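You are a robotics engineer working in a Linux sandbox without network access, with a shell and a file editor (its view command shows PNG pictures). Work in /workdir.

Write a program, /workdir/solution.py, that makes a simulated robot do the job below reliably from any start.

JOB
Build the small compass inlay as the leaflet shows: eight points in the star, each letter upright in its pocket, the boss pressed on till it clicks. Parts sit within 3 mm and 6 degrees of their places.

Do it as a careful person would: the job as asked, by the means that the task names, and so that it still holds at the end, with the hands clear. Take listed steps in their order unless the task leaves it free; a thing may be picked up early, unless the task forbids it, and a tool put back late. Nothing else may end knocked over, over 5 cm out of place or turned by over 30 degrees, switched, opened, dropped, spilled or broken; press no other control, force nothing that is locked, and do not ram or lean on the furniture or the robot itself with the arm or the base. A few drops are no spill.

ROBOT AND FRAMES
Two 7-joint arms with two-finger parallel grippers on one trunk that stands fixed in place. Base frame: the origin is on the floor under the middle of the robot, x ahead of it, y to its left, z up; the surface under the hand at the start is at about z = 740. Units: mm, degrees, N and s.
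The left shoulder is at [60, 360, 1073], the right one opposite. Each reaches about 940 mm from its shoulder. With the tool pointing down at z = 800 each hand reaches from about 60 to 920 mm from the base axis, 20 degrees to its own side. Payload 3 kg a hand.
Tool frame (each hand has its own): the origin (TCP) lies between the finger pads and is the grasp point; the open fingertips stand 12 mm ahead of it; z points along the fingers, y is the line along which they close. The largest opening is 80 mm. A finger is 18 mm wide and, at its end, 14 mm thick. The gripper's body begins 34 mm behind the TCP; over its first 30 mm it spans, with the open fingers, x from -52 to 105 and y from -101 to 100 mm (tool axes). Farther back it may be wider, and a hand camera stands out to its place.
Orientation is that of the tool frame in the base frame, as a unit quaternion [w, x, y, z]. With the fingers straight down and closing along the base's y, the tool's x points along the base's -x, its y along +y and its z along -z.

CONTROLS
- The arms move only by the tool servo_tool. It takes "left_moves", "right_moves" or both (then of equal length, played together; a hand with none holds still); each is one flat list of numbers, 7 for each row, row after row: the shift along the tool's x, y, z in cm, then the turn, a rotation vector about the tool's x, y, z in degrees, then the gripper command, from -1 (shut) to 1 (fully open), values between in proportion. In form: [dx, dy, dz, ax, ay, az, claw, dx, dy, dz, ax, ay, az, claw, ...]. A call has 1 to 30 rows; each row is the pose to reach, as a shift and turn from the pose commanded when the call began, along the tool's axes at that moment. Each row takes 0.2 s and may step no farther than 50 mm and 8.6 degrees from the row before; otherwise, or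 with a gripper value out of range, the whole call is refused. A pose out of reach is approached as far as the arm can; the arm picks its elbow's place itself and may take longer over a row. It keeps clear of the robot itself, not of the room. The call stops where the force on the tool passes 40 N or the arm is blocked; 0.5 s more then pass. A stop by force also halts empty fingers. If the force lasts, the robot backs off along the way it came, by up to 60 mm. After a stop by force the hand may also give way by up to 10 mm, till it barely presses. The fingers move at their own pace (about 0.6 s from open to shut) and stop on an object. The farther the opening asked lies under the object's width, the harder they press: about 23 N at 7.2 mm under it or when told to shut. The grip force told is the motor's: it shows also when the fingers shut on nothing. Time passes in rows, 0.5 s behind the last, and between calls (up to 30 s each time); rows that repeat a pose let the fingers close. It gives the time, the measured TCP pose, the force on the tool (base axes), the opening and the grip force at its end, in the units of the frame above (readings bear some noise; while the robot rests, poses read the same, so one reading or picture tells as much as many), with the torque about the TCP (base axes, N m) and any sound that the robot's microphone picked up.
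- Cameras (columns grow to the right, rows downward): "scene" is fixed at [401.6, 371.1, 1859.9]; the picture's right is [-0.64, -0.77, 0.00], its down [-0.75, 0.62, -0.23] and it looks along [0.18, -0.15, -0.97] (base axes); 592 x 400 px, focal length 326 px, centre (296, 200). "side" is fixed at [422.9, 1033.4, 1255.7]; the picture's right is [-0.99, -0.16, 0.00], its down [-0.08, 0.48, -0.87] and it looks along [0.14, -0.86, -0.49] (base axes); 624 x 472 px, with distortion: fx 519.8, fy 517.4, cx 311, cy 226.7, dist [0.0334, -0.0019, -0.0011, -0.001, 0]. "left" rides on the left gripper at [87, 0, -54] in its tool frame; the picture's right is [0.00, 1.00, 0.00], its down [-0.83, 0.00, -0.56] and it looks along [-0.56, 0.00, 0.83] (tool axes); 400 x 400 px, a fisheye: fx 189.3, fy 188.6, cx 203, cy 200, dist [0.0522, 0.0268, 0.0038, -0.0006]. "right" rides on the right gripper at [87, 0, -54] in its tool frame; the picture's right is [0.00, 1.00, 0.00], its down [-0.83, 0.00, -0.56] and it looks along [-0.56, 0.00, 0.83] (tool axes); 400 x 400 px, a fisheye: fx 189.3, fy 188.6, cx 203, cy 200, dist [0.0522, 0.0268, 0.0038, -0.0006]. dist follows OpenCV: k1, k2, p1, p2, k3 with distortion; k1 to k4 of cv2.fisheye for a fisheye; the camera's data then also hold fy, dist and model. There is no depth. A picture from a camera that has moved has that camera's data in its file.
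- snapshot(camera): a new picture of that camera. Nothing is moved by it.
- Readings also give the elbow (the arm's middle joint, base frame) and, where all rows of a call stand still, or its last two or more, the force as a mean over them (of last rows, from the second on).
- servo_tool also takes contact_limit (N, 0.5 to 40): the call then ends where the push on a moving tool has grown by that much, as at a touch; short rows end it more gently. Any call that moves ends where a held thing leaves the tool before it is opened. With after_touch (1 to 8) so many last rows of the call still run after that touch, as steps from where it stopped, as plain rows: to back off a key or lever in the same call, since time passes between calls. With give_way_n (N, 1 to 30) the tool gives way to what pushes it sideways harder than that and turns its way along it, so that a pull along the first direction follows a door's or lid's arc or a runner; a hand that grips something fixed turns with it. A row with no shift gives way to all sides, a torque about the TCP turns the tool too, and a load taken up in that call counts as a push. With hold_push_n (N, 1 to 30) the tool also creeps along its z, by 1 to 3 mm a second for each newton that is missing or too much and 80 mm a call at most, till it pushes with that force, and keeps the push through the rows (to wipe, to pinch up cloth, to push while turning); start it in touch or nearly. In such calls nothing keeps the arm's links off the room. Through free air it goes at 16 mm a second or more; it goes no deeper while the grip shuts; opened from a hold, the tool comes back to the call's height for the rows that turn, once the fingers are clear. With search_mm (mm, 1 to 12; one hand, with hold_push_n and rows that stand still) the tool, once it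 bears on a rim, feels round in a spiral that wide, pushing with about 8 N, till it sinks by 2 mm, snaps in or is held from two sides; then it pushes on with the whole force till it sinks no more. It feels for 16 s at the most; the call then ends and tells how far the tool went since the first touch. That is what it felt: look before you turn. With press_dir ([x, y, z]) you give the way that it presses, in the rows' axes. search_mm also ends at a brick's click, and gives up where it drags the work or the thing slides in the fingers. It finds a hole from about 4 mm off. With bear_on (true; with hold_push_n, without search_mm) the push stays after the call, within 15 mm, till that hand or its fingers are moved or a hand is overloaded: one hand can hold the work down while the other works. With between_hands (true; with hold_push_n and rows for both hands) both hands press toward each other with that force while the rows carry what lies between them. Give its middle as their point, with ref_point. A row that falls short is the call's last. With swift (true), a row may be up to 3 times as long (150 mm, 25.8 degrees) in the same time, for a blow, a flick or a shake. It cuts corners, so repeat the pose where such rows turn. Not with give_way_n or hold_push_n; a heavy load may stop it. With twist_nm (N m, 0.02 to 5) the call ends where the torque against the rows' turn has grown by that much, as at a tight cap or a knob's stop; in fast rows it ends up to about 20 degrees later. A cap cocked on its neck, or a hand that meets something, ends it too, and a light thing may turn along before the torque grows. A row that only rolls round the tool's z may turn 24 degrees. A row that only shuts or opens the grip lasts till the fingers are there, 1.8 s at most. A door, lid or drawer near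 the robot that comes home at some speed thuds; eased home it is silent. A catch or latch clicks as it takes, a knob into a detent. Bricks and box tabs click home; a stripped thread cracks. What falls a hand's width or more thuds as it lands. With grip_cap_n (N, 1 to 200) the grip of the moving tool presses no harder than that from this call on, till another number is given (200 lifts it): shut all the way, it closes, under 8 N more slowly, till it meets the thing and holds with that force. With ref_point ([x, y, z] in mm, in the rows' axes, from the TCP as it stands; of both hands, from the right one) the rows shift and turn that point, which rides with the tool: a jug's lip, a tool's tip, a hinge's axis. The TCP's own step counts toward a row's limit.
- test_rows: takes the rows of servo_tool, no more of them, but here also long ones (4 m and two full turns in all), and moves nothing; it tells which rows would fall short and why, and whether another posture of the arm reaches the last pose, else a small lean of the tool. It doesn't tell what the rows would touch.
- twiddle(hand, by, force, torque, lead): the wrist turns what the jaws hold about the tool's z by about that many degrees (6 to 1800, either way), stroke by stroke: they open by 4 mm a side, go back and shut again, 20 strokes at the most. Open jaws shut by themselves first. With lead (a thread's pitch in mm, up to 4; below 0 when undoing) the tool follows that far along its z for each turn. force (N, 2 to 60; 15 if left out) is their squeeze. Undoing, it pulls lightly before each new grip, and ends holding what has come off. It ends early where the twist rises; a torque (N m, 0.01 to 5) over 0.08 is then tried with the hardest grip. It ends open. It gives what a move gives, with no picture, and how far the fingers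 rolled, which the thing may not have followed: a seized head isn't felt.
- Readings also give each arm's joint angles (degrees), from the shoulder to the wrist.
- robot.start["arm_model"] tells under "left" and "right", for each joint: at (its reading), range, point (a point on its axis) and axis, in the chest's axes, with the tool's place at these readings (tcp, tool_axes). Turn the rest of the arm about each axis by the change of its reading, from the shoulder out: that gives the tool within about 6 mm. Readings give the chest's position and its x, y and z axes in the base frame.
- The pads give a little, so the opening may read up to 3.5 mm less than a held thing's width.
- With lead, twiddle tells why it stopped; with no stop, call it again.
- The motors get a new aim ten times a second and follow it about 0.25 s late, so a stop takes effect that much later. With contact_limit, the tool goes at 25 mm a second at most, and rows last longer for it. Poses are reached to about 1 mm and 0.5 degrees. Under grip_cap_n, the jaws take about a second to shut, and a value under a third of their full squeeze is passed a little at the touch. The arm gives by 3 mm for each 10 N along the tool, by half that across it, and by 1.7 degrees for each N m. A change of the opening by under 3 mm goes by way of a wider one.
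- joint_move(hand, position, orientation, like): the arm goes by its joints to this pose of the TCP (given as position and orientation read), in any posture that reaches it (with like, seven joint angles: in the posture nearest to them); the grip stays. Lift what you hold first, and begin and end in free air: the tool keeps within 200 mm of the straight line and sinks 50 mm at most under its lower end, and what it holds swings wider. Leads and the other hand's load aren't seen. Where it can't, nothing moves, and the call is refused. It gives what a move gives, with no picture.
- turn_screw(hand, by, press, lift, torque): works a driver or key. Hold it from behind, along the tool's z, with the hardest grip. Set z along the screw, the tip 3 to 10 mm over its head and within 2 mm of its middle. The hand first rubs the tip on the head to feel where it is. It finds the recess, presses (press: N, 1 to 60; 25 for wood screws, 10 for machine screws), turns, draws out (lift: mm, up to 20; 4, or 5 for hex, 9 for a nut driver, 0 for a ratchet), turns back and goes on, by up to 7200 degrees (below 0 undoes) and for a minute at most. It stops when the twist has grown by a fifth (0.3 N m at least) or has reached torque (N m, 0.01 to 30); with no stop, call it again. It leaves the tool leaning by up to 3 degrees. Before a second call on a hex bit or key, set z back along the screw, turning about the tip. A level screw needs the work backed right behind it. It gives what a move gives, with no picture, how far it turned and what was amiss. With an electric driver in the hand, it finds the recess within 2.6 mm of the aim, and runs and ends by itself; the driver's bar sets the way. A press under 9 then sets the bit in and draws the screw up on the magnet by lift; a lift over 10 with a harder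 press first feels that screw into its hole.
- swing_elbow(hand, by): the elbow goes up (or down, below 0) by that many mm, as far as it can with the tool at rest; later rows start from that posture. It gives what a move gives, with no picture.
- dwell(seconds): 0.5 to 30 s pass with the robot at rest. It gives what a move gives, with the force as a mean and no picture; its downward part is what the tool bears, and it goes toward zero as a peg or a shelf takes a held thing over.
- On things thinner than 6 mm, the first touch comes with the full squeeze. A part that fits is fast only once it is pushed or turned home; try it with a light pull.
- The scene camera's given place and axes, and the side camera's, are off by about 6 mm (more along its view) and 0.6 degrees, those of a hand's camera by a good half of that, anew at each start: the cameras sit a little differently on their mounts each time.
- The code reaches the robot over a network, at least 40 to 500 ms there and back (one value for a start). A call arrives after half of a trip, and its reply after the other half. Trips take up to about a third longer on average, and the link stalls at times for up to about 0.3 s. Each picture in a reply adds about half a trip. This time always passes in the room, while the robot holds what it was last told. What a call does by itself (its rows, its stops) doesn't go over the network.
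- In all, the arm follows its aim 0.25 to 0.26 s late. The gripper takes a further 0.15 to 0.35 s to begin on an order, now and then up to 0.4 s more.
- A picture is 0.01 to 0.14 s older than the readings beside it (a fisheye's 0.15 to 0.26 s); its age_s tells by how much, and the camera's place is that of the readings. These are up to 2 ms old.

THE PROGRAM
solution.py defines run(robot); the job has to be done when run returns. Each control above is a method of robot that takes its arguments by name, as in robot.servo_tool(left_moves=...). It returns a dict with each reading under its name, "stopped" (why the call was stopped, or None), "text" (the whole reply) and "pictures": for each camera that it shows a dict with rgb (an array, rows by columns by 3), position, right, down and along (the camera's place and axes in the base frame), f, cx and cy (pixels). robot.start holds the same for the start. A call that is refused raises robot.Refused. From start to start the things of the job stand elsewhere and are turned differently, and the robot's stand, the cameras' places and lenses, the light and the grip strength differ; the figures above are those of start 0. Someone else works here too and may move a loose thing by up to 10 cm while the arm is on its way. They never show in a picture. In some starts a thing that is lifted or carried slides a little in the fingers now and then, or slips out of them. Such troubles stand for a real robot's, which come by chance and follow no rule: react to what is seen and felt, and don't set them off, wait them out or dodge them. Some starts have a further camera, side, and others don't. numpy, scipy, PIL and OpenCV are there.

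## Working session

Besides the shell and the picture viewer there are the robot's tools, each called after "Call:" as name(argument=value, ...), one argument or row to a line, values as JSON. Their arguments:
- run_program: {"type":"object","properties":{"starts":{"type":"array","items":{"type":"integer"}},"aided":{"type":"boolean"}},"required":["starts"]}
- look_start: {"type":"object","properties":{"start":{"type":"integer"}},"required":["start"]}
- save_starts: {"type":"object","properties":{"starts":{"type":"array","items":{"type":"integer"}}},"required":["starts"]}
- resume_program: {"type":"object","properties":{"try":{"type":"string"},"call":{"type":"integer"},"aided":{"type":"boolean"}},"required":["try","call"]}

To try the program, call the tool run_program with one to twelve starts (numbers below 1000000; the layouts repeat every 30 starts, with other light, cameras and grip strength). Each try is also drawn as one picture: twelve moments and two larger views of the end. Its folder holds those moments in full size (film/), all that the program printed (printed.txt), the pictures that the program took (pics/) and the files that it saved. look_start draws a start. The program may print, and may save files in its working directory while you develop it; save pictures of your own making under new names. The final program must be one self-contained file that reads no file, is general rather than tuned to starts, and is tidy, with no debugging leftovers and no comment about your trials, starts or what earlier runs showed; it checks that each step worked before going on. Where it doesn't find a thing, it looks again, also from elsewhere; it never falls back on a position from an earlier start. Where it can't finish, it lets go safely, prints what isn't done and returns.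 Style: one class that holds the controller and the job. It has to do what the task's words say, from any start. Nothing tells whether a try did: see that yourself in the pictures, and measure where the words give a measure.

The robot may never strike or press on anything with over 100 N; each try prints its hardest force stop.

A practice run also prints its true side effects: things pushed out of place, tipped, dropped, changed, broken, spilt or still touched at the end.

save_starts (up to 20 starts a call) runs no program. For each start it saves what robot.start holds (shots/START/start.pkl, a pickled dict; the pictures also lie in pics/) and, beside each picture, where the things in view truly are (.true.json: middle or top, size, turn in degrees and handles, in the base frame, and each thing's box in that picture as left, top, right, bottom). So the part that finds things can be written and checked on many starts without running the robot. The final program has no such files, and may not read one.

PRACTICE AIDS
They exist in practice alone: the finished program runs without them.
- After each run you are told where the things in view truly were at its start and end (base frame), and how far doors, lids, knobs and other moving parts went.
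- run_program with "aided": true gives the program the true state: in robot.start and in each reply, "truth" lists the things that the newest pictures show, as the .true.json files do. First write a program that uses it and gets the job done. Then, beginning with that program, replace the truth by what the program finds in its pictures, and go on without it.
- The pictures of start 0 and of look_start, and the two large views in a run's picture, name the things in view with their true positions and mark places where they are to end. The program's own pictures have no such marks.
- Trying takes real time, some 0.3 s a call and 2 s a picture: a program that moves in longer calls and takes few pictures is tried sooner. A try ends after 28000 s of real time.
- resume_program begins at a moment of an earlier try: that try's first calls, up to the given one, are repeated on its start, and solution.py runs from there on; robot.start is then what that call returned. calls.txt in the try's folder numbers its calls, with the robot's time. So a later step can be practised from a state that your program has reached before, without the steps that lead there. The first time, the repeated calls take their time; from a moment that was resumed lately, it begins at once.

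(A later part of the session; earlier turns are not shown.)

```bash
cd /workdir && cat src/00_head.py src/10_models.py src/20_class.py src/30_vision.py
```

```text
"""Builds the compass inlay: cream points, orange points, letters, then the boss."""
import collections
import contextlib
import functools
import itertools
from types import SimpleNamespace

import cv2
import numpy as np
from scipy.ndimage import gaussian_filter1d
from scipy.optimize import least_squares
from scipy.spatial.transform import Rotation

HANDS = ("left", "right")
SIDE = {"left": 1.0, "right": -1.0}
UP = np.array([0.0, 0.0, 1.0])
DOWN = np.diag([-1.0, 1.0, -1.0])


def turn(axis, degrees):
    return Rotation.from_euler(axis, degrees, degrees=True).as_matrix()


def rotation(vector):
    return Rotation.from_rotvec(vector, degrees=True).as_matrix()


def rotvec(matrix):
    return Rotation.from_matrix(matrix[:3, :3]).as_rotvec(degrees=True)


def wrap(degrees, period=360.0):
    return (degrees + period / 2) % period - period / 2


def frame(position, axes=np.eye(3)):
    pose = np.eye(4)
    pose[:3, :3], pose[:3, 3] = axes, position
    return pose


def level(position, yaw):
    return frame(position, turn("z", yaw))


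def tool(position, yaw=0.0, lean=0.0):
    """Tool pose, fingers down; at yaw 0 the camera is on the robot's side, and a lean raises it."""
    return frame(position, turn("z", yaw) @ turn("y", lean) @ DOWN)


def shifted(pose, by):
    return frame(pose[:3, 3] + by, pose[:3, :3])


def at_height(pose, z):
    return shifted(pose, (z - pose[2, 3]) * UP)


def carry(pose, points):
    return points @ pose[:3, :3].T + pose[:3, 3]


def yaw_of(pose):
    return np.degrees(np.arctan2(-pose[0, 1], pose[1, 1]))


def levelled(pose):
    return level(pose[:3, 3], yaw_of(pose))


def tilt_of(pose):
    return np.degrees(np.arccos(np.clip(abs(pose[2, 2]), 0, 1)))


def heading(degrees):
    return np.array([np.cos(np.radians(degrees)), np.sin(np.radians(degrees)), 0.0])


def apart(first, second):
    """The level distance between two poses."""
    return norm(first[:2, 3] - second[:2, 3])


inv = np.linalg.inv
norm = np.linalg.norm


Place = collections.namedtuple("Place", "name kind pose")
Grip = collections.namedtuple("Grip", "hand yaw lean depth")

# Arm and hand (mm, degrees).
UPPER_ARM, FOREARM, FOREARM_BEND, WRIST_OFFSET, HAND_LENGTH = 326.6, 392.8, 12.1, 88.0, 207.0
LONGEST_SPAN, WIDEST_ROLL = 716.0, 152.0
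CAMERA_PLACE = np.array([86.6, 0.0, -53.8])
FINGERTIP, NOMINAL_TABLE = 12.3, 740.0
GAMMA, PLAN_STEP, SOFTNESS = 1.75, 2.0, 1.2

# The kit. A part's frame lies in its top face, y towards a point's tip or a letter's head.
# The panel's frame lies in its top face, y towards north.
PANEL_HEIGHT, RECESS, PEG_TOP = 25.0, 10.0, 19.0
STAR_TIP, STAR_NOTCH, POINT_RADIUS, POCKET_RADIUS = 103.45, 56.05, 51.8, 130.0
LEAFLET_WIDTH, LEAFLET_HEIGHT, LEAFLET_SLOPE = 420.0, 265.0, 54.0
POINTS, LETTERS = ("cream", "orange"), ("N", "E", "S", "W")
KINDS = POINTS + LETTERS + ("boss",)
PERIOD = dict.fromkeys(KINDS, 360) | {"N": 180, "S": 180, "boss": 1}
THICKNESS, DOME = dict.fromkeys(KINDS, 20.0) | {"boss": 14.0}, 6.0
SQUARE = np.array([[1.0, 1.0], [-1.0, 1.0], [-1.0, -1.0], [1.0, -1.0]])
KITE = np.array([[0.0, 49.8], [-20.7, 0.0], [-5.0, -37.9], [5.0, -37.9], [20.7, 0.0]])


def circle(radius, count, phase=0.0):
    angles = np.radians(phase + 360.0 * np.arange(count) / count)
    return np.column_stack([np.cos(angles), np.sin(angles)]) * np.reshape(radius, (-1, 1))


OUTLINE = {"panel": circle(173.2, 8, 22.5), "peg": circle(7.5, 8)} | dict.fromkeys(POINTS, KITE) | dict.fromkeys(LETTERS, 15.85 * SQUARE) | {"boss": circle(18.8, 32)}
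TILE_BEVEL, STROKE_WIDTH, STROKE_HEIGHT = 1.5, 3.6, 0.7
STROKES = {
    "N": [[(-6.5, -9), (-6.5, 9), (6.5, -9), (6.5, 9)]],
    "E": [[(6.5, 9), (-6.5, 9), (-6.5, -9), (6.5, -9)], [(-6.5, 0), (4, 0)]],
    "S": [[(6.5, 6.3), (3.8, 9), (-3.8, 9), (-6.5, 6.3), (-6.5, 2.7), (-3.8, 0), (3.8, 0), (6.5, -2.7), (6.5, -6.3),
           (3.8, -9), (-3.8, -9), (-6.5, -6.3)]],
    "W": [[(-8.3, 9), (-4.3, -9), (0, 4.5), (4.3, -9), (8.3, 9)]],
}
# Colours relative to the table: the ground, and the letter or a point's right half.
COLOURS = {
    "cream": ((1.87, 1.67, 1.39), (0.53, 0.4, 0.31)),
    "orange": ((1.65, 0.97, 0.41), (0.94, 0.4, 0.28)),
    "N": ((1.07, 0.42, 0.3), (2.05, 1.85, 1.62)),
    "E": ((1.02, 0.92, 0.79), (2.05, 1.85, 1.62)),
    "S": ((0.4, 0.34, 0.28), (2.05, 1.85, 1.62)),
    "W": ((1.88, 1.7, 1.42), (0.55, 0.42, 0.31)),
    "boss": ((1.11, 0.74, 0.17), (1.11, 0.74, 0.17)),
}


def lift(points, z):
    return np.column_stack([points, np.full(len(points), z)])


def corners(kind):
    return np.vstack([lift(OUTLINE[kind], 0.0), lift(OUTLINE[kind], -THICKNESS[kind]), DOME * UP * (kind == "boss")])


def box(xs, ys, zs):
    return np.array(list(itertools.product(xs, ys, zs)), float)


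def grid(half, step):
    """Points of a square grid, as picture rows (y downwards) and columns."""
    ticks = np.arange(-round(half / step), round(half / step) + 1) * step
    return np.stack(np.meshgrid(ticks, -ticks), axis=-1)


def outside(polygon, points):
    """How far points lie outside a convex, counter-clockwise polygon (negative inside)."""
    sides = np.roll(polygon, -1, axis=0) - polygon
    normals = np.column_stack([sides[:, 1], -sides[:, 0]]) / norm(sides, axis=1)[:, None]
    return (points[..., :2] @ normals.T - np.sum(polygon * normals, axis=1)).max(axis=-1)


def bars(kind):
    """The rectangles that make up a letter."""
    for line in STROKES.get(kind, []):
        for start, end in zip(np.array(line, float), np.array(line[1:], float)):
            along = (end - start) / norm(end - start)
            half = np.array([norm(end - start) + STROKE_WIDTH, STROKE_WIDTH]) / 2
            yield (start + end) / 2 + (SQUARE * half) @ np.array([along, [-along[1], along[0]]])


def marked(kind, points):
    """Whether points of a top face bear the second colour."""
    if kind not in STROKES:
        return points[..., 0] > 0
    return np.min([outside(bar, points) for bar in bars(kind)], axis=0) < 0


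EDGE = np.dtype([(name, float, 3) for name in ("point", "along", "colour", "face", "other")] + [("sort", int)])
MARK, RIM, CONTOUR = range(3)


def line_edges(start, end, spacing, colour=(0, 0, 0), face=UP, other=UP, sort=MARK, margin=1.5):
    """Samples of a straight edge between two faces; colour is the step from its left to its right."""
    length = norm(end - start)
    count = max(1, round(length / spacing))
    margin = min(margin, length / 4)
    edges = np.zeros(count, EDGE)
    edges["along"] = (end - start) / length
    edges["point"] = start + edges["along"] * (margin + (np.arange(count)[:, None] + 0.5) / count * (length - 2 * margin))
    edges["colour"] = np.divide(colour, max(norm(colour), 1e-9))
    edges["face"], edges["other"], edges["sort"] = face, other, sort
    return edges


def loop_edges(polygon, z, spacing, colour, margin=1.5):
    points = lift(polygon, z)
    return np.concatenate([line_edges(a, b, spacing, colour, margin=margin) for a, b in zip(points, np.roll(points, -1, 0))])


def prism_edges(outline, height, spacing):
    top, depth = lift(outline, 0.0), height * UP
    normals = np.cross(np.roll(top, -1, 0) - top, UP)
    normals /= norm(normals, axis=1)[:, None]
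    edges = []
    for a, b, normal, before in zip(top, np.roll(top, -1, 0), normals, np.roll(normals, 1, 0)):
        edges += [line_edges(a, b, spacing, other=normal, sort=RIM),
                  line_edges(a - depth, b - depth, spacing, face=-UP, other=normal, sort=CONTOUR),
                  line_edges(a, a - depth, spacing, face=before, other=normal, sort=CONTOUR)]
    return np.concatenate(edges)


def part_edges(kind):
    edges = [prism_edges(OUTLINE[kind], THICKNESS[kind] - TILE_BEVEL * (kind in LETTERS), 2)]
    ground, second = np.array(COLOURS[kind])
    if kind in POINTS:
        edges.append(line_edges(np.array([0.0, -37, 0]), np.array([0.0, 42, 0]), 1.5, second - ground))
    for bar in bars(kind):
        sides = loop_edges(bar, STROKE_HEIGHT, 1.5, ground - second, margin=0.5)
        right = np.cross(sides["along"], UP)
        edges.append(sides[~marked(kind, sides["point"] + 0.3 * right) & ~marked(kind, sides["point"] + 1.5 * right)])
    return np.concatenate(edges)


def panel_edges():
    star = circle(np.tile([STAR_TIP, STAR_NOTCH], 8), 16)
    pockets = [loop_edges(middle + 16.5 * SQUARE, 0, 4, (1, 0.3, 0), 3) for middle in circle(POCKET_RADIUS, 4)]
    return np.concatenate(pockets + [prism_edges(OUTLINE["panel"], PANEL_HEIGHT, 6),
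                                     loop_edges(star, 0, 6, (1, 0.7, 0.3), 5),
                                     loop_edges(circle(106.95, 120), 0.2, 9, (0.6, 0.7, 0.8)),
                                     loop_edges(circle(110.45, 120), 0.2, 9, (-0.3, -0.8, -0.8)),
                                     loop_edges(circle(152.75, 120), 0.2, 9, (-1, -0.3, 0))])


EDGES = {kind: part_edges(kind) for kind in KINDS} | {"panel": panel_edges()}
TOP_EDGES = {kind: EDGES[kind][EDGES[kind]["sort"] != CONTOUR] for kind in KINDS}


@functools.cache
def template(kind, yaw):
    """A part's top face as it looks from above, softly focused, and the mask of its inside."""
    fine = 3
    points = lift(grid(PLAN_STEP * (round(OUTLINE[kind].max() / PLAN_STEP) + 4), PLAN_STEP / fine).reshape(-1, 2), 0)
    points = (points @ turn("z", yaw)).reshape(2 * [round(len(points) ** 0.5)] + [3])
    colours = np.array(COLOURS[kind], np.float32)[marked(kind, points).astype(int)]
    colours = cv2.GaussianBlur(colours ** GAMMA, None, SOFTNESS * fine) ** (1 / GAMMA)
    inside = outside(OUTLINE[kind], points) < -1.5
    return colours[::fine, ::fine], inside[::fine, ::fine].astype(np.float32)


# How far a fit may stray from its guess: mm along, and degrees about, the thing's x, y and z.
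FREE = (20, 20, 20, 20, 20, 20)
FLAT = (20, 20, 0.05, 0.02, 0.02, 20)
LEVEL = (20, 20, 20, 0.05, 0.05, 20)
HELD = (20, 0.3, 20, 0.05, 20, 0.3)
COARSE, FINE = (12, 9, 6, 4, 3, 2, 1.5), (4, 3, 2, 1.5)

# The steps of the leaflet; each place is a part's pose in the panel's frame.
ARMS = ("north", "north-east", "east", "south-east", "south", "south-west", "west", "north-west")
STEPS = [[Place(f"{ARMS[arm]} point", kind, level(RECESS * UP, -45 * arm) @ level([0, POINT_RADIUS, 0], 0))
          for arm in range(first, 8, 2)] for first, kind in enumerate(POINTS)]
STEPS += [[Place(f"letter {kind}", kind, level(POCKET_RADIUS * heading(90 - 90 * quarter) + RECESS * UP, 0))
           for quarter, kind in enumerate(LETTERS)],
          [Place("boss", "boss", level((RECESS + THICKNESS["boss"]) * UP, 0))]]
PLACES = [place for step in STEPS for place in step]

# Grips: the tool's yaws in a part's frame, the opening that reads when it is held, and the leans to choose from.
GRIP_YAWS = dict.fromkeys(POINTS, (67.5, 112.5, 247.5, 292.5)) | dict.fromkeys(LETTERS, (0, 90, 180, 270)) | {"boss": range(0, 360, 20)}
GRIP_WIDTH = dict.fromkeys(POINTS, 37.8) | dict.fromkeys(LETTERS, 31.0) | {"boss": 37.1}
LEANS, GRIP_DEPTH, FINGER_ROOM = (0, -10, 10, 20, 28, 34, 40), 12.0, 7.0
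HAND_SHELL = np.vstack([box((-42, 32), np.linspace(-101, 101, 11), (-34,)), box((-45, 45), (-101, 101), (-100,)),
                        box((70, 105), (-18, 18), (-36,))])
# How a part enters its place: how far outwards of it, how far above it it can first touch, and how far it may drop.
ENTRY = {"cream": (-3.0, 10.0, 0.5), "orange": (2.0, 20.0, 6.5), "boss": (0.0, 9.0, -2.0)} | dict.fromkeys(LETTERS, (0.0, 10.0, 6.5))
TOLERANCE, SNUG = 3.0, 2.3

# Views of the panel for calibration (x, y, height, yaw, lean), and rounds of views of the table (height, yaw, xs, ys).
CALIBRATION = ((0, 70, 110, 50, 0), (-50, 0, 130, -90, 0), (-40, 50, 140, -170, 20))
SURVEYS = ((220, 0, (470, 630, 790), (350,)), (170, -60, (440, 620, 800), (150, 330, 510)))


def grip_pose(yaw, lean, depth):
    """Tool pose in a part's frame, with the fingers' lowest corner this deep under its top."""
    pose = tool([0, 0, 0], yaw, lean)
    pad = carry(pose, (FINGERTIP - 4) * UP)
    return shifted(pose, -np.r_[pad[:2], fingertips(pose, 0)[:, 2].min() + depth])


def fingertips(pose, opening):
    across = opening / 2 + np.array([0, 7, 14])
    return carry(pose, box((-9, 0, 9), np.r_[-across, across], (FINGERTIP,)))


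class CompassInlay:
    def __init__(self, robot):
        self.robot = robot
        self.reading = robot.start
        self.shoulder, self.nominal_mount, self.camera_offset = {}, {}, {}
        for hand in HANDS:
            picture, pose = robot.start["pictures"][hand], self.pose(hand)
            axes = Rotation.from_matrix(np.column_stack([picture["right"], picture["down"], picture["along"]]))
            self.shoulder[hand] = np.add(robot.start["chest position"], robot.start["arm_model"][hand]["point"][0])
            self.nominal_mount[hand] = frame(CAMERA_PLACE, pose[:3, :3].T @ axes.as_matrix())
            self.camera_offset[hand] = picture["position"] - carry(pose, CAMERA_PLACE)
        self.mount = dict(self.nominal_mount)
        self.aim = {hand: self.pose(hand) for hand in HANDS}
        self.opening = dict.fromkeys(HANDS, 80.0)
        self.hand, self.table, self.clicked = HANDS[0], NOMINAL_TABLE, False
        self.panel = self.leaflet = self.held = None
        self.loose, self.seated, self.failures = [], {}, []

    def pose(self, hand):
        w, x, y, z = self.reading[hand + "_orientation"]
        return frame(self.reading[hand + "_position"], Rotation.from_quat([x, y, z, w]).as_matrix())

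    # ------------------------------------------------------------------ pictures

    def look(self, camera):
        return self.prepare(camera, self.robot.snapshot(camera=camera)["pictures"][camera])

    def prepare(self, camera, picture):
        """A picture with its camera's pose and a mask of the pixels that show the room."""
        axes = np.column_stack([picture["right"], picture["down"], picture["along"]])
        view = dict(picture, hand=camera, rgb=picture["rgb"].astype(np.float32),
                    pose=frame(picture["position"], Rotation.from_matrix(axes).as_matrix()))
        rows, columns = np.indices(view["rgb"].shape[:2])
        view["mask"] = np.ones(rows.shape, np.uint8)
        if camera in HANDS:
            view["tool"] = shifted(view["pose"], -self.camera_offset[camera]) @ inv(self.nominal_mount[camera])
            view["pose"] = view["tool"] @ self.mount[camera]
            view["mask"][np.hypot(columns - view["cx"], rows - view["cy"]) > 1.16 * view["f"]] = 0
            body = self.project(view, carry(view["tool"], box([28], np.linspace(-300, 300, 61), [-35])))
            view["mask"][rows > np.interp(columns, *body.T)] = 0
            half = self.reading[camera + "_width"] / 2
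            for side in (-1, 1):
                pad = box((-10.5, 10.5), (side * (half - 0.5), side * (half + 15)), (-11, 13))
                root = box((-12, 12), (side * (half + 2), side * (half + 29)), (-36,))
                self.hide(view, carry(view["tool"], pad))
                self.hide(view, carry(view["tool"], np.vstack([pad[::2], root])))
        view["mask"][[0, -1]] = view["mask"][:, [0, -1]] = 0
        shown = view["rgb"][view["mask"] > 0]
        greyness = shown.min(axis=1) / (shown.max(axis=1) + 5)
        view["rgb"] /= np.median(shown[greyness >= np.percentile(greyness, 85)], axis=0) + 1
        view["light"] = view["rgb"] ** GAMMA
        return view

    @staticmethod
    def project(view, points):
        local = (points - view["pose"][:3, 3]) @ view["pose"][:3, :3]
        flat, depth = local[..., :2], local[..., 2:]
        if view.get("model") == "fisheye":
            radius = norm(flat, axis=-1, keepdims=True) + 1e-9
            angle = np.minimum(np.arctan2(radius, depth), 1.6)
            flat = flat / radius * angle * np.polyval([*view["dist"][::-1], 1], angle ** 2)
        else:
            flat = flat / np.maximum(depth, 1.0)
            if "dist" in view:
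                flat = flat * (1 + view["dist"][0] * np.sum(flat ** 2, axis=-1, keepdims=True))
        return flat * (view["f"], view.get("fy", view["f"])) + (view["cx"] - 0.5, view["cy"] - 0.5)

    def hide(self, view, points, margin=1):
        """Masks the convex thing with these corners."""
        hull = cv2.convexHull(np.round(self.project(view, points)).astype(np.int32))
        cv2.fillConvexPoly(view["mask"], hull, 0)
        cv2.polylines(view["mask"], [hull], True, 0, 2 * margin)

    def without(self, view, solids):
        """A copy of the view in which convex things, given by their corners, are masked."""
        view = dict(view, mask=view["mask"].copy())
        for points in solids:
            self.hide(view, points, 2)
        return view

    @staticmethod
    def sample(image, pixels, method=cv2.INTER_LINEAR):
        return cv2.remap(image, pixels.astype(np.float32), None, method)

    def flatten(self, view, pose, half, step):
        """The picture laid onto the x-y plane of a pose: points, colours and where they are valid."""
        points = grid(half, step) @ pose[:3, :2].T + pose[:3, 3]
        pixels = self.project(view, points)
        return points, self.sample(view["rgb"], pixels), self.sample(view["mask"], pixels, cv2.INTER_NEAREST) > 0

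    # ------------------------------------------------------------------ fitting edges

    def visible_edges(self, view, edges, pose):
        sight = carry(inv(pose), view["pose"][:3, 3]) - edges["point"]
        distance = norm(sight, axis=1)
        face, other = (np.sum(edges[name] * sight, axis=1) / distance for name in ("face", "other"))
        wide = np.minimum(face, other) * 20 * view["f"] / distance > 3
        shown = np.choose(edges["sort"], [face > 0.1, (face * other < 0) | wide, face * other < 0])
        pixels = self.project(view, carry(pose, edges["point"]))
        return edges[shown & (self.sample(view["mask"], pixels[None], cv2.INTER_NEAREST)[0] > 0)]

    def find_edges(self, view, edges, pose, reach):
        """For each edge sample, the nearby step of colour: its pixel, the edge's normal and the step's strength."""
        points = carry(pose, edges["point"])
        pixels = self.project(view, points)
        along = self.project(view, points + 0.1 * edges["along"] @ pose[:3, :3].T) - pixels
        along /= norm(along, axis=1)[:, None] + 1e-12
        normal = np.column_stack([-along[:, 1], along[:, 0]])
        offsets = np.arange(-reach - 2, reach + 2.01, 0.25)
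        across = pixels[:, None] + normal[:, None] * offsets[:, None]
        profile = sum(self.sample(view["light"], across + shift * along[:, None], cv2.INTER_CUBIC) for shift in (-1, 0, 1)) / 3
        slope = 4 * gaussian_filter1d(profile, 2.0, axis=1, order=1)
        step = np.where(edges["colour"].any(axis=1)[:, None], np.einsum("nkc,nc->nk", slope, edges["colour"]), norm(slope, axis=2))
        peaks = (step >= np.roll(step, 1, 1)) & (step > np.roll(step, -1, 1)) & (abs(offsets) <= reach)
        merit = np.where(peaks, np.sqrt(np.maximum(step, 0)) * np.exp(-0.5 * (offsets / reach) ** 2), 0)
        best, row = np.clip(merit.argmax(axis=1), 1, len(offsets) - 2), np.arange(len(edges))
        before, peak, after = (step[row, best + k] for k in (-1, 0, 1))
        offset = offsets[best] + 0.125 * np.clip((before - after) / np.minimum(before - 2 * peak + after, -1e-9), -1, 1)
        return pixels + normal * offset[:, None], normal, np.where(merit[row, best] > 0, peak, 0)

    def fit(self, views, edges, guess, slack, reaches, axes=np.eye(3)):
        """Pose of a model near the guess, and the share of its visible edges that the pictures bear out.

        The axes are the model's own, given in the frame in which the slack counts."""
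        pose, support = guess, 0.0
        scaled = np.kron(np.eye(2), axes) / np.reshape(slack, (6, 1))
        stiffness = scaled.T @ scaled
        nudges = [frame(d[:3], rotation(d[3:])) for d in 0.05 * np.eye(6)]
        for reach in reaches:
            found = []
            for view in views:
                shown = self.visible_edges(view, edges, pose)
                if len(shown) >= 12:
                    found.append((view, shown["point"], *self.find_edges(view, shown, pose, reach)))
            if not found:
                return pose, 0.0
            strength = np.concatenate([entry[4] for entry in found])

            def misses(trial):
                return np.concatenate([np.sum((self.project(view, carry(trial, points)) - pixels) * normal, axis=1)
                                       for view, points, pixels, normal, _ in found])

            miss = misses(pose)
            slopes = np.column_stack([(misses(pose @ nudge) - miss) / 0.05 for nudge in nudges])
            stray = inv(guess) @ pose
            stray, change = np.r_[stray[:3, 3], rotvec(stray)], np.zeros(6)
            for scale in np.linspace(reach / 2, reach / 5, 5):
                weight = np.clip(strength / 0.15, 0, 1) / (1 + ((miss + slopes @ change) / scale) ** 2) ** 2
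                change = -np.linalg.solve((slopes.T * weight) @ slopes + stiffness, (slopes.T * weight) @ miss + stiffness @ stray)
            pose = pose @ frame(change[:3], rotation(change[3:]))
            support = float(np.mean((abs(miss + slopes @ change) < 0.8) * np.clip(strength / 0.05, 0, 1)))
        return pose, support

    # ------------------------------------------------------------------ the panel

    def spot_panel(self, views, z):
        """The panel's rough pose from its orange ring and the four pockets in it; north is left open."""
        step = 3.0
        total = seen = 0
        for view in views:
            points, colours, valid = self.flatten(view, level([680, 50, z], 0), 500, step)
            redness = (colours[..., 0] - colours[..., 1]) / (colours[..., 0] + colours[..., 1] + 0.1)
            total, seen = total + valid * np.clip((redness - 0.24) / 0.05, -1, 1), seen + valid
        orange = (total / np.maximum(seen, 1)).astype(np.float32)
        radius = norm(grid(190, step), axis=-1)
        ring, rest = abs(radius - 131) < 18, (abs(radius - 92) < 12) | (abs(radius - 173) < 15)
        score = cv2.filter2D(orange, -1, ring / ring.sum() - rest / rest.sum(), borderType=cv2.BORDER_CONSTANT) / 2
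        middle = points.reshape(-1, 3)[score.argmax()]
        offset = points - middle
        band = (abs(norm(offset, axis=-1) - POCKET_RADIUS) < 13) * (1 - orange) * (seen > 0)
        yaw = np.degrees(np.angle(np.sum(band * np.exp(4j * np.arctan2(offset[..., 1], offset[..., 0]))))) / 4
        return level(middle, yaw), float(score.max())

    def face_north(self, views, panel):
        """The panel's pose turned so that y points to the red pocket and the brass tab."""
        def evidence(pose):
            floor, tab = (carry(pose, lift(grid(half, 2).reshape(-1, 2) + (0, y), z))
                          for half, y, z in ((9, POCKET_RADIUS, -RECESS), (10, 175, -PANEL_HEIGHT / 2)))
            score = 0.0
            for points, channel in ((floor, 1), (tab, 2)):
                pixels = [self.project(view, points)[None] for view in views]
                colours = np.vstack([self.sample(view["rgb"], p)[self.sample(view["mask"], p, cv2.INTER_NEAREST) > 0]
                                     for view, p in zip(views, pixels)])
                if len(colours):
                    score += np.median((colours[:, 0] - colours[:, channel]) / (colours[:, 0] + colours[:, channel] + 0.1))
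            return score

        return max((panel @ level([0, 0, 0], quarter) for quarter in (0, 90, 180, 270)), key=evidence)

    def fit_mount(self, hand, views, panel):
        """Finds where the camera sits on the hand from several views of the panel; returns the misfit in pixels."""
        found = []
        for view in views:
            pose, support = self.fit([view], EDGES["panel"], panel, FREE, COARSE)
            shown = self.visible_edges(view, EDGES["panel"], pose)
            if support < 0.5:
                return panel, np.inf
            pixels, normal, strength = self.find_edges(view, shown, pose, 1.5)
            clear = strength > 0.08
            found.append((view, shown["point"][clear], pixels[clear], normal[clear]))

        def unpack(x):
            return self.nominal_mount[hand] @ frame(x[:3], rotation(x[3:6])), panel @ level([x[6], x[7], 0], x[8])

        def misses(x):
            mount, pose = unpack(x)
            return np.concatenate([np.sum((self.project(dict(view, pose=view["tool"] @ mount), carry(pose, points)) - pixels)
                                          * normal, axis=1) for view, points, pixels, normal in found])

        best = least_squares(misses, np.zeros(9), loss="soft_l1", f_scale=0.3)
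        self.mount[hand], panel = unpack(best.x)
        return panel, float(np.percentile(abs(best.fun), 80))
```

```bash
cd /workdir && cat src/35_find.py src/40_motion.py src/45_plan.py
```

```text
    # ------------------------------------------------------------------ the parts

    def plan_view(self, view, pose, half):
        """The flattened picture, as softly focused as the templates are."""
        points, colours, valid = self.flatten(view, pose, half, PLAN_STEP)
        own_blur = min(norm((view["pose"] - pose)[:3, 3]) / view["f"] / PLAN_STEP, 0.9)
        colours = cv2.GaussianBlur(colours ** GAMMA, None, np.sqrt(SOFTNESS ** 2 - own_blur ** 2)) ** (1 / GAMMA)
        return points, colours, valid.astype(np.float32)

    @staticmethod
    def mismatch(colours, valid, kind, yaw):
        """For each spot of a plan view, how unlike it is to a part's top face at this yaw, and how much of that shows."""
        pattern, inside = template(kind, yaw)
        bare = valid * (colours[..., 0] < 1.08 * colours[..., 2]) * (colours[..., 1] > 0.55)
        if kind == "boss":
            colours = colours * (norm(pattern[0, 0]) / (norm(colours, axis=2, keepdims=True) + 0.01)) ** 0.95

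        def correlate(image, kernel):
            return np.abs(cv2.matchTemplate(image, kernel, cv2.TM_CCORR)) + 1e-2

        energy = np.sum(pattern ** 2, axis=2) * inside
        common = correlate(colours * valid[..., None], pattern * inside[..., None])
        power, own = correlate(np.sum(colours ** 2, axis=2) * valid, inside), correlate(valid, energy)
        spread = np.sum(np.var(pattern[inside > 0], axis=0)) * inside.sum() / energy.sum()
        unlike = 1 - common ** 2 / (power * own) + 0.02 * np.log(common / own) ** 2
        return unlike / max(spread, 0.04) + correlate(bare, inside) / inside.sum(), own / energy.sum()

    def unlikeness(self, view, kind, pose):
        """The mismatch between a picture and a part's top face at this pose; None if too little of it shows."""
        _, colours, valid = self.plan_view(view, pose, PLAN_STEP * (len(template(kind, 0)[1]) // 2))
        unlike, shown = self.mismatch(colours, valid, kind, 0)
        return unlike.item() if shown.item() > 0.5 else None

    def sighting(self, views, kind, guess, slack, reaches=FINE, edges=EDGES):
        """The part that fits best near a guess, with the doubt that it is there."""
        pose, support = self.fit(views, edges[kind], guess, slack, reaches)
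        unlike = min((value for view in views if (value := self.unlikeness(view, kind, pose)) is not None), default=2)
        return SimpleNamespace(kind=kind, pose=pose, doubt=unlike + 1 - support + (support < 0.55), views=views)

    def sightings(self, view, kind, z, allowed, slack):
        """Parts of this kind that a picture shows with their top at about this height, on the allowed spots."""
        border = len(template(kind, 0)[1]) // 2
        points, colours, valid = self.plan_view(view, level([*view["tool"][:2, 3], z], 0), 300 + border * PLAN_STEP)
        points, yaws = points[border:-border, border:-border], range(0, PERIOD[kind], 12)
        faults = np.array([unlike + np.maximum(3 * (0.9 - shown), 0)
                           for unlike, shown in (self.mismatch(colours, valid, kind, yaw) for yaw in yaws)])
        best, found = np.where(allowed(points), faults.min(axis=0), 1), []
        while len(found) < 10 and best.min() < 0.9:
            spot = np.unravel_index(best.argmin(), best.shape)
            found.append(self.sighting([view], kind, level(points[spot], yaws[faults.argmin(axis=0)[spot]]), slack))
            best[norm(points - points[spot], axis=-1) < 16] = 1
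        return [part for part in found if part.doubt < 0.7 and allowed(part.pose[:3, 3])]

    def lacking(self, kind):
        """How many parts of this kind are neither in place nor known to lie about."""
        count = sum(place.kind == kind and place.name not in self.seated for place in PLACES)
        return count - sum(part.kind == kind for part in self.loose + [self.held] if part)

    def on_table(self, part):
        return abs(part.pose[2, 3] - THICKNESS[part.kind] - self.table) < 0.5 and tilt_of(part.pose) < 0.5

    def lies_in(self, part, place, within):
        offset = inv(self.panel @ place.pose) @ part.pose
        return (part.kind == place.kind and norm(offset[:2, 3]) < within and abs(offset[2, 3]) < within + 0.5
                and abs(wrap(yaw_of(offset), PERIOD[part.kind])) < 1.6 * within)

    def unclaimed(self, points):
        """Whether a part not yet known could lie at these points."""
        near = [norm(points[..., :2] - shoulder[:2], axis=-1) < 950 for shoulder in self.shoulder.values()]
        clear = [norm(points - part.pose[:3, 3], axis=-1) > 16 + 9 * self.on_table(part) for part in self.loose]
        return np.all([np.any(near, axis=0), self.leaflet_gap(points) > 15, *clear], axis=0)

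    def adopt(self, found):
        for part in sorted(found, key=lambda part: part.doubt):
            if self.lacking(part.kind) > 0 and self.unclaimed(part.pose[:3, 3]):
                self.loose.append(part)

    def take_stock(self, views):
        """Brings the list of parts that lie flat on the table up to date."""
        def gone(part):
            near = [self.unlikeness(view, part.kind, part.pose) for view in views if apart(view["pose"], part.pose) < 200]
            return min((unlike for unlike in near if unlike is not None), default=0) > 0.9

        def allowed(points):
            return self.unclaimed(points) & (outside(OUTLINE["panel"], carry(inv(self.panel), points)) > 10)

        self.loose = [part for part in self.loose if not gone(part)]
        self.adopt([part for view, kind in itertools.product(views, filter(self.lacking, KINDS))
                    for part in self.sightings(view, kind, self.table + THICKNESS[kind], allowed, FLAT)])

    def find_strays(self, views):
        """Adds parts that lie on the panel or aslant, where pictures from different sides agree on them."""
        found = []
        for view, kind, rise in itertools.product(views, filter(self.lacking, KINDS), (10, 27)):
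            for seen in self.sightings(view, kind, self.table + THICKNESS[kind] + rise, self.unclaimed, FREE):
                near = sorted(views, key=lambda other: apart(other["pose"], seen.pose))[:3]
                part = self.sighting(near, kind, seen.pose, FREE, COARSE[2:])
                if (part.doubt < 0.8 and -3 < part.pose[2, 3] - THICKNESS[kind] - self.table < 50 and tilt_of(part.pose) < 45
                        and not any(self.lies_in(part, place, 6 if place.name in self.seated else SNUG) for place in PLACES)):
                    found.append(part)
        self.adopt(found)

    def spot_leaflet(self, views):
        """The pose of the leaflet's lower edge, y pointing behind it: a long white border with bare table before it."""
        step, total, seen = 4.0, 0, 0
        for view in views:
            points, colours, valid = self.flatten(view, level([850, 50, self.table], 0), 600, step)
            red, blue = np.log(colours[..., 0] + 0.01), np.log(colours[..., 2] + 0.01)
            cues = np.dstack([np.clip(blue / 0.3, -2, 2), np.clip(2 - abs(red - blue) / 0.06, -1, 1)])
            total, seen = total + valid[..., None] * cues, seen + valid[..., None]
        cues, best = (total / np.maximum(seen, 1)).astype(np.float32), (-np.inf, None)
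        for yaw in range(-140, -38, 2):
            x, y = np.moveaxis(grid(260, step) @ turn("z", yaw)[:2, :2], -1, 0)
            past = abs(x) - LEAFLET_WIDTH / 2
            border, behind, before, beside = (zone / zone.sum() for zone in (
                (past < 0) & (abs(y - 6) < 6), (past < 0) & (abs(y - 20) < 20), (past < 0) & (abs(y + 14) < 10),
                (abs(past - 25) < 20) & (abs(y - 8) < 8)))
            kernel = np.dstack([border - before, before + 0.5 * beside - behind])
            score = cv2.matchTemplate(cues, kernel.astype(np.float32), cv2.TM_CCORR)
            middle = points[tuple(np.add(np.unravel_index(score.argmax(), score.shape), len(x) // 2))]
            best = max(best, (score.max(), level(middle, yaw)), key=lambda entry: entry[0])
        return best

    # ------------------------------------------------------------------ moving

    def posture(self, hand, pose):
        """At a tool pose: how far the wrist is from the shoulder, the last joint is wound and the wrist is bent down."""
        along, back = pose[:3, 2], -pose[:3, 0]
        wrist = flange = pose[:3, 3] - HAND_LENGTH * along - self.shoulder[hand]
        for _ in range(4):
            span = norm(wrist)
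            cosine = (FOREARM ** 2 + span ** 2 - UPPER_ARM ** 2) / (2 * FOREARM * span)
            slope = np.degrees(np.arcsin(wrist[2] / span) - np.arccos(np.clip(cosine, -1, 1))) - FOREARM_BEND
            forearm, _, upper_side = (turn("z", np.degrees(np.arctan2(wrist[1], wrist[0]))) @ turn("y", min(-slope, 78))).T
            offset = forearm - (forearm @ along) * along
            offset /= norm(offset)
            wrist = flange - WRIST_OFFSET * offset
        roll = np.degrees(np.arctan2(np.cross(back, offset) @ along, back @ offset))
        return norm(wrist), wrap(SIDE[hand] * roll + 45) - 45, -np.degrees(np.arcsin(upper_side @ along))

    def wound_yaw(self, hand, pose):
        """The tool's yaw, counted so that a change of it never passes the last joint's stop."""
        middle = self.bearing(hand, pose) - 45 * SIDE[hand]
        return middle + wrap(yaw_of(pose) - middle)

    def between(self, hand, start, goal, step):
        yaws = [self.wound_yaw(hand, pose) for pose in (start, goal)]
        first, last = (turn("z", -yaw) @ pose[:3, :3] for yaw, pose in zip(yaws, (start, goal)))
        lean, shift = rotvec(last @ first.T), goal[:3, 3] - start[:3, 3]
        count = int(np.ceil(max(norm(shift) / step, np.hypot(yaws[1] - yaws[0], norm(lean)) / 7.5, 1)))
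        return [frame(start[:3, 3] + t * shift, turn("z", yaws[0] + t * (yaws[1] - yaws[0])) @ rotation(t * lean) @ first)
                for t in np.arange(1, count + 1) / count]

    def move(self, hand, *goals, step=45.0, rest=0, opening=None, **options):
        """Moves through the goals and tells whether the tool got there; raises if a held part gets away."""
        if opening is not None:
            self.opening[hand] = opening
        path = [self.aim[hand]]
        for goal in goals:
            path += self.between(hand, path[-1], goal, step)
        path = path[1:] + path[-1:] * rest
        while path:
            start = self.aim[hand]
            size = 30 if all(norm(rotvec(inv(start) @ pose)) < 165 for pose in path[:30]) else 21
            leg, path = path[:size], path[size:]
            rows = [float(value) for row in inv(start) @ np.array(leg)
                    for value in (*row[:3, 3] / 10, *rotvec(row), self.opening[hand] / 40 - 1)]
            self.reading = self.robot.servo_tool(**{hand + "_moves": rows}, **options)
            now = self.pose(hand)
            miss, twist = now[:3, 3] - leg[-1][:3, 3], rotvec(now @ inv(leg[-1]))
            arrived = not self.reading["stopped"] and norm(miss) < 8 and norm(twist) < 2.5
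            trust = 0.3 if apart(start, now) < 60 else 0.8
            self.aim[hand] = now
            if arrived and "hold_push_n" not in options:
                self.aim[hand] = frame(leg[-1][:3, 3] + trust * miss, rotation(0.3 * twist) @ leg[-1][:3, :3])
            self.clicked |= "snap" in (self.reading.get("heard") or "")
            if self.held and self.reading[hand + "_width"] < GRIP_WIDTH[self.held.kind] - 8:
                kind, self.held = self.held.kind, None
                raise RuntimeError(f"the {kind} part left the fingers")
            if not arrived:
                return False
        return True

    def fail(self, hand, pose, why):
        """Gives up the present attempt; later plans shy away from this pose."""
        self.failures.append((hand, pose))
        raise RuntimeError(why)

    def settle(self, hand, goal, within=0.8):
        for _ in range(3):
            if not self.move(hand, goal, step=15, rest=1):
                self.fail(hand, goal, "the hand was held up")
            if norm((self.pose(hand) - goal)[:3, 3]) < within:
                break

    def touch(self, hand, goal, force=3.0, step=1.5):
        """Creeps towards the goal and tells whether something stopped the tool."""
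        self.move(hand, goal, step=step, contact_limit=force)
        return bool(self.reading["stopped"])

    def approach(self, hand, goal):
        if self.touch(hand, goal, 4.0, 3.0):
            self.fail(hand, goal, "the hand met something on its way down")
        self.settle(hand, goal)

    def push(self, hand, force, way=(0, 0, 0), **options):
        down = self.aim[hand][:3, :3].T @ -UP
        self.move(hand, shifted(self.aim[hand], way), step=4, rest=3, hold_push_n=force, press_dir=down.tolist(), **options)

    def distance(self, hand, pose):
        return norm(pose[:2, 3] - self.shoulder[hand][:2])

    def bearing(self, hand, pose):
        x, y = pose[:2, 3] - self.shoulder[hand][:2]
        return np.degrees(np.arctan2(y, x))

    def inwards(self, hand, pose, distance):
        """The pose drawn this far towards the hand's shoulder."""
        return shifted(pose, -distance * heading(self.bearing(hand, pose)))

    def travel(self, hand, goal, opening=None):
        """Goes to the goal above all parts, drawing back where the straight way would overreach or graze the leaflet."""
        if hand != self.hand:
            self.park(self.hand)
        self.hand = hand
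        self.route(hand, goal, opening)

    def raised(self, pose):
        """The pose at a height at which the fingers and what they hold pass over everything."""
        return at_height(pose, max(pose[2, 3], self.table + 80 + 25 * bool(self.held and self.held.askew)))

    def route(self, hand, goal, opening):
        start, end = self.raised(self.aim[hand]), self.raised(goal)

        def way(backs):
            return [start, self.inwards(hand, start, backs[0]), self.inwards(hand, end, backs[1]), end]

        def trouble(backs):
            poses = [pose for pair in itertools.pairwise(way(backs)) for pose in self.between(hand, *pair, 40)]
            span = max(self.posture(hand, pose)[0] for pose in poses)
            return max(span - LONGEST_SPAN + 4, 0) + self.crowding(*poses) + sum(backs) / 100

        backs = (0, 0) if trouble((0, 0)) == 0 else min(itertools.product((0, 50, 120), repeat=2), key=trouble)
        stops = [pose for before, pose in itertools.pairwise([self.aim[hand], *way(backs), goal]) if not np.allclose(before, pose)]
        if not self.move(hand, *stops, step=25 if self.held else 45, rest=4, opening=opening):
            self.fail(hand, goal, "the hand did not get through")

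    def park(self, hand):
        self.route(hand, tool([380, 480 * SIDE[hand], self.table + 280]), None)

    def overlook(self, hand, spot, height, yaw=0.0, lean=0.0):
        """A picture from above a pose, or from as near to it as is easy; the yaw counts from the arm's direction."""
        pose = tool([*spot[:2, 3], self.table + height], self.bearing(hand, spot) + yaw * SIDE[hand], lean)
        pose = self.inwards(hand, pose, self.distance(hand, spot) - np.clip(self.distance(hand, spot), 340, 760))
        pose = self.inwards(hand, pose, 1.7 * self.crowding(pose))
        self.travel(hand, pose, None if self.held else 80)
        return self.look(hand)

    def hand_for(self, pose):
        """The hand at work, unless it is empty and the other one is much nearer."""
        return self.hand if self.held else min(HANDS, key=lambda hand: self.distance(hand, pose) - 100 * (hand == self.hand))

    # ------------------------------------------------------------------ planning

    def leaflet_gap(self, points):
        """How far each point is from the leaflet and the space behind it."""
        x, y, z = np.moveaxis(carry(inv(self.leaflet), points), -1, 0)
        before = z * np.cos(np.radians(LEAFLET_SLOPE)) - y * np.sin(np.radians(LEAFLET_SLOPE))
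        return np.max([before, abs(x) - LEAFLET_WIDTH / 2, z - LEAFLET_HEIGHT], axis=0)

    def crowding(self, *poses):
        """By how much the hand comes too near the leaflet at these tool poses."""
        if self.leaflet is None:
            return 0.0
        return max(25 - min(self.leaflet_gap(carry(pose, HAND_SHELL)).min() for pose in poses), 0)

    def obstacles(self, spot, without=None):
        """Outline, inverse level pose and top height of each thing on the table near a pose."""
        things = [(part.kind, part.pose) for part in self.loose if part is not without]
        things += [(place.kind, self.panel @ place.pose) for place in self.seated.values()]
        near = [(OUTLINE[kind], pose, carry(pose, corners(kind))[:, 2].max()) for kind, pose in things if apart(pose, spot) < 190]
        near += [(OUTLINE["panel"], self.panel, self.panel[2, 3]), (OUTLINE["peg"], self.panel, self.panel[2, 3] + PEG_TOP)]
        return [(outline, inv(levelled(pose)), top) for outline, pose, top in near]

    def headroom(self, points, obstacles, margin):
        """How far each of these points can sink before it meets something."""
        ground = np.full(len(points), self.table)
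        for outline, inverse, top in obstacles:
            ground = np.where(outside(outline, carry(inverse, points)) < margin, np.maximum(ground, top), ground)
        return points[:, 2] - ground

    def strain(self, hand, pose):
        """How unwelcome a tool pose is: near the arm's limits or the leaflet, or like one that has failed."""
        span, roll, bend = self.posture(hand, pose)
        if span > LONGEST_SPAN or abs(roll + 45) > WIDEST_ROLL:
            return np.inf
        failed = sum(other == hand and apart(pose, bad) < 45 and norm(rotvec(inv(bad) @ pose)) < 15 for other, bad in self.failures)
        return ((max(span - 695, 0, 270 - span) / 11) ** 2 + max(abs(roll + 45) - 110, 0) / 30 + max(12 - bend, 0) / 5
                + failed + self.crowding(pose) / 2)

    def grips(self, kind, pose, drop, without=None):
        """Cost and greatest depth of each grip (hand, yaw, lean) on a part at a pose, or this far above it."""
        obstacles, ways = self.obstacles(pose, without), {}
        for hand, yaw, lean in itertools.product(HANDS, GRIP_YAWS[kind], LEANS):
            on_top = levelled(pose) @ grip_pose(yaw, lean, 0)
            cost = self.strain(hand, shifted(on_top, -GRIP_DEPTH * UP)) + (lean / 25) ** 2
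            if cost < np.inf:
                tips = fingertips(on_top, GRIP_WIDTH[kind] + FINGER_ROOM * (1 + (drop < 0)))
                depth = min(self.headroom(tips, obstacles, 2.0).min() + drop, GRIP_DEPTH)
                shell = self.headroom(carry(on_top, HAND_SHELL), obstacles, 8.0).min() - depth + max(drop, 0)
                ways[hand, yaw, lean] = (cost + max(4 - shell, 0) / 2, depth)
        return ways

    @staticmethod
    def pair(taking, leaving):
        """The cheapest Grip that serves at both ends of a carry, with its cost."""
        best = (np.inf, None)
        for key in sorted(taking.keys() & leaving.keys()):
            (first, depth), (second, other) = taking[key], leaving[key]
            bite = min(depth, other) - 9 * np.sin(np.radians(abs(key[2])))
            cost = first + second + 0.15 * max(10 - bite, 0) + 2 * max(5.5 - bite, 0)
            if cost < best[0]:
                best = (cost, Grip(*key, max(min(depth, other), 5.0)))
        return best

    def seats(self, place):
        """The turns in which a part is right in this place, each with its grips."""
        turns = [place._replace(pose=place.pose @ level([0, 0, 0], yaw)) for yaw in range(0, 360, max(PERIOD[place.kind], 90))]
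        return [(turned, self.grips(place.kind, self.panel @ turned.pose, ENTRY[place.kind][2])) for turned in turns]

    def rests(self, kind, near, without=None):
        """Poses on bare table round the panel at which a part can be set down, near a pose and handy for both arms."""
        reach, free = np.abs(OUTLINE[kind]).max(), []
        spots = self.panel[:2, 3] + np.vstack([circle(205 + reach, 20), circle(265 + reach, 20, 9)])
        for x, y in spots[(spots[:, 0] > 420) & (spots[:, 0] < 800) & (abs(spots[:, 1]) < 480)]:
            spot = level([x, y, self.table + THICKNESS[kind]], 0)
            around = carry(spot, lift(np.vstack([circle(radius, 16) for radius in (5, 25, reach + 15)]), 0))
            if (self.leaflet_gap(around).min() > 50 and all(apart(spot, bad) > 45 for _, bad in self.failures[-5:])
                    and self.headroom(around, self.obstacles(spot, without), 8.0).min() > THICKNESS[kind] - 1):
                free.append(spot)
        free.sort(key=lambda spot: apart(spot, near) + 3 * max(0, *(self.distance(hand, spot) - 740 for hand in HANDS)))
        return [spot @ level([0, 0, 0], yaw) for spot in free[:4] for yaw in range(0, 360, 45)]

    def plan_direct(self, parts, seats):
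        """The cheapest carry of one of these parts to a place: cost, part, Grip and place."""
        plans = [(np.inf, None, None, None)]
        for part in parts:
            taking = self.grips(part.kind, part.pose, -2.5, part)
            for place, leaving in seats:
                cost, grip = self.pair(taking, leaving) if place.kind == part.kind else (np.inf, None)
                if grip:
                    cost += apart(part.pose, self.panel @ place.pose) / 1000 + 0.3 * (grip.hand != self.hand)
                    plans.append((cost, part, grip, place))
        return min(plans, key=lambda plan: plan[0])

    def plan_relay(self, part, seats):
        """The cheapest way to a place by a rest on the table: cost of both carries, part, first Grip and rest."""
        taking, plans = self.grips(part.kind, part.pose, -2.5, part), [(np.inf, None, None, None)]
        for rest in self.rests(part.kind, part.pose, part):
            first, grip = self.pair(taking, self.grips(part.kind, rest, 0, part))
            again = self.grips(part.kind, rest, -2.5, part)
            second = min((self.pair(again, leaving)[0] for place, leaving in seats if place.kind == part.kind), default=0)
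            plans.append((first + second + 2 + apart(part.pose, rest) / 1000, part, grip, rest))
        return min(plans, key=lambda plan: plan[0])
```

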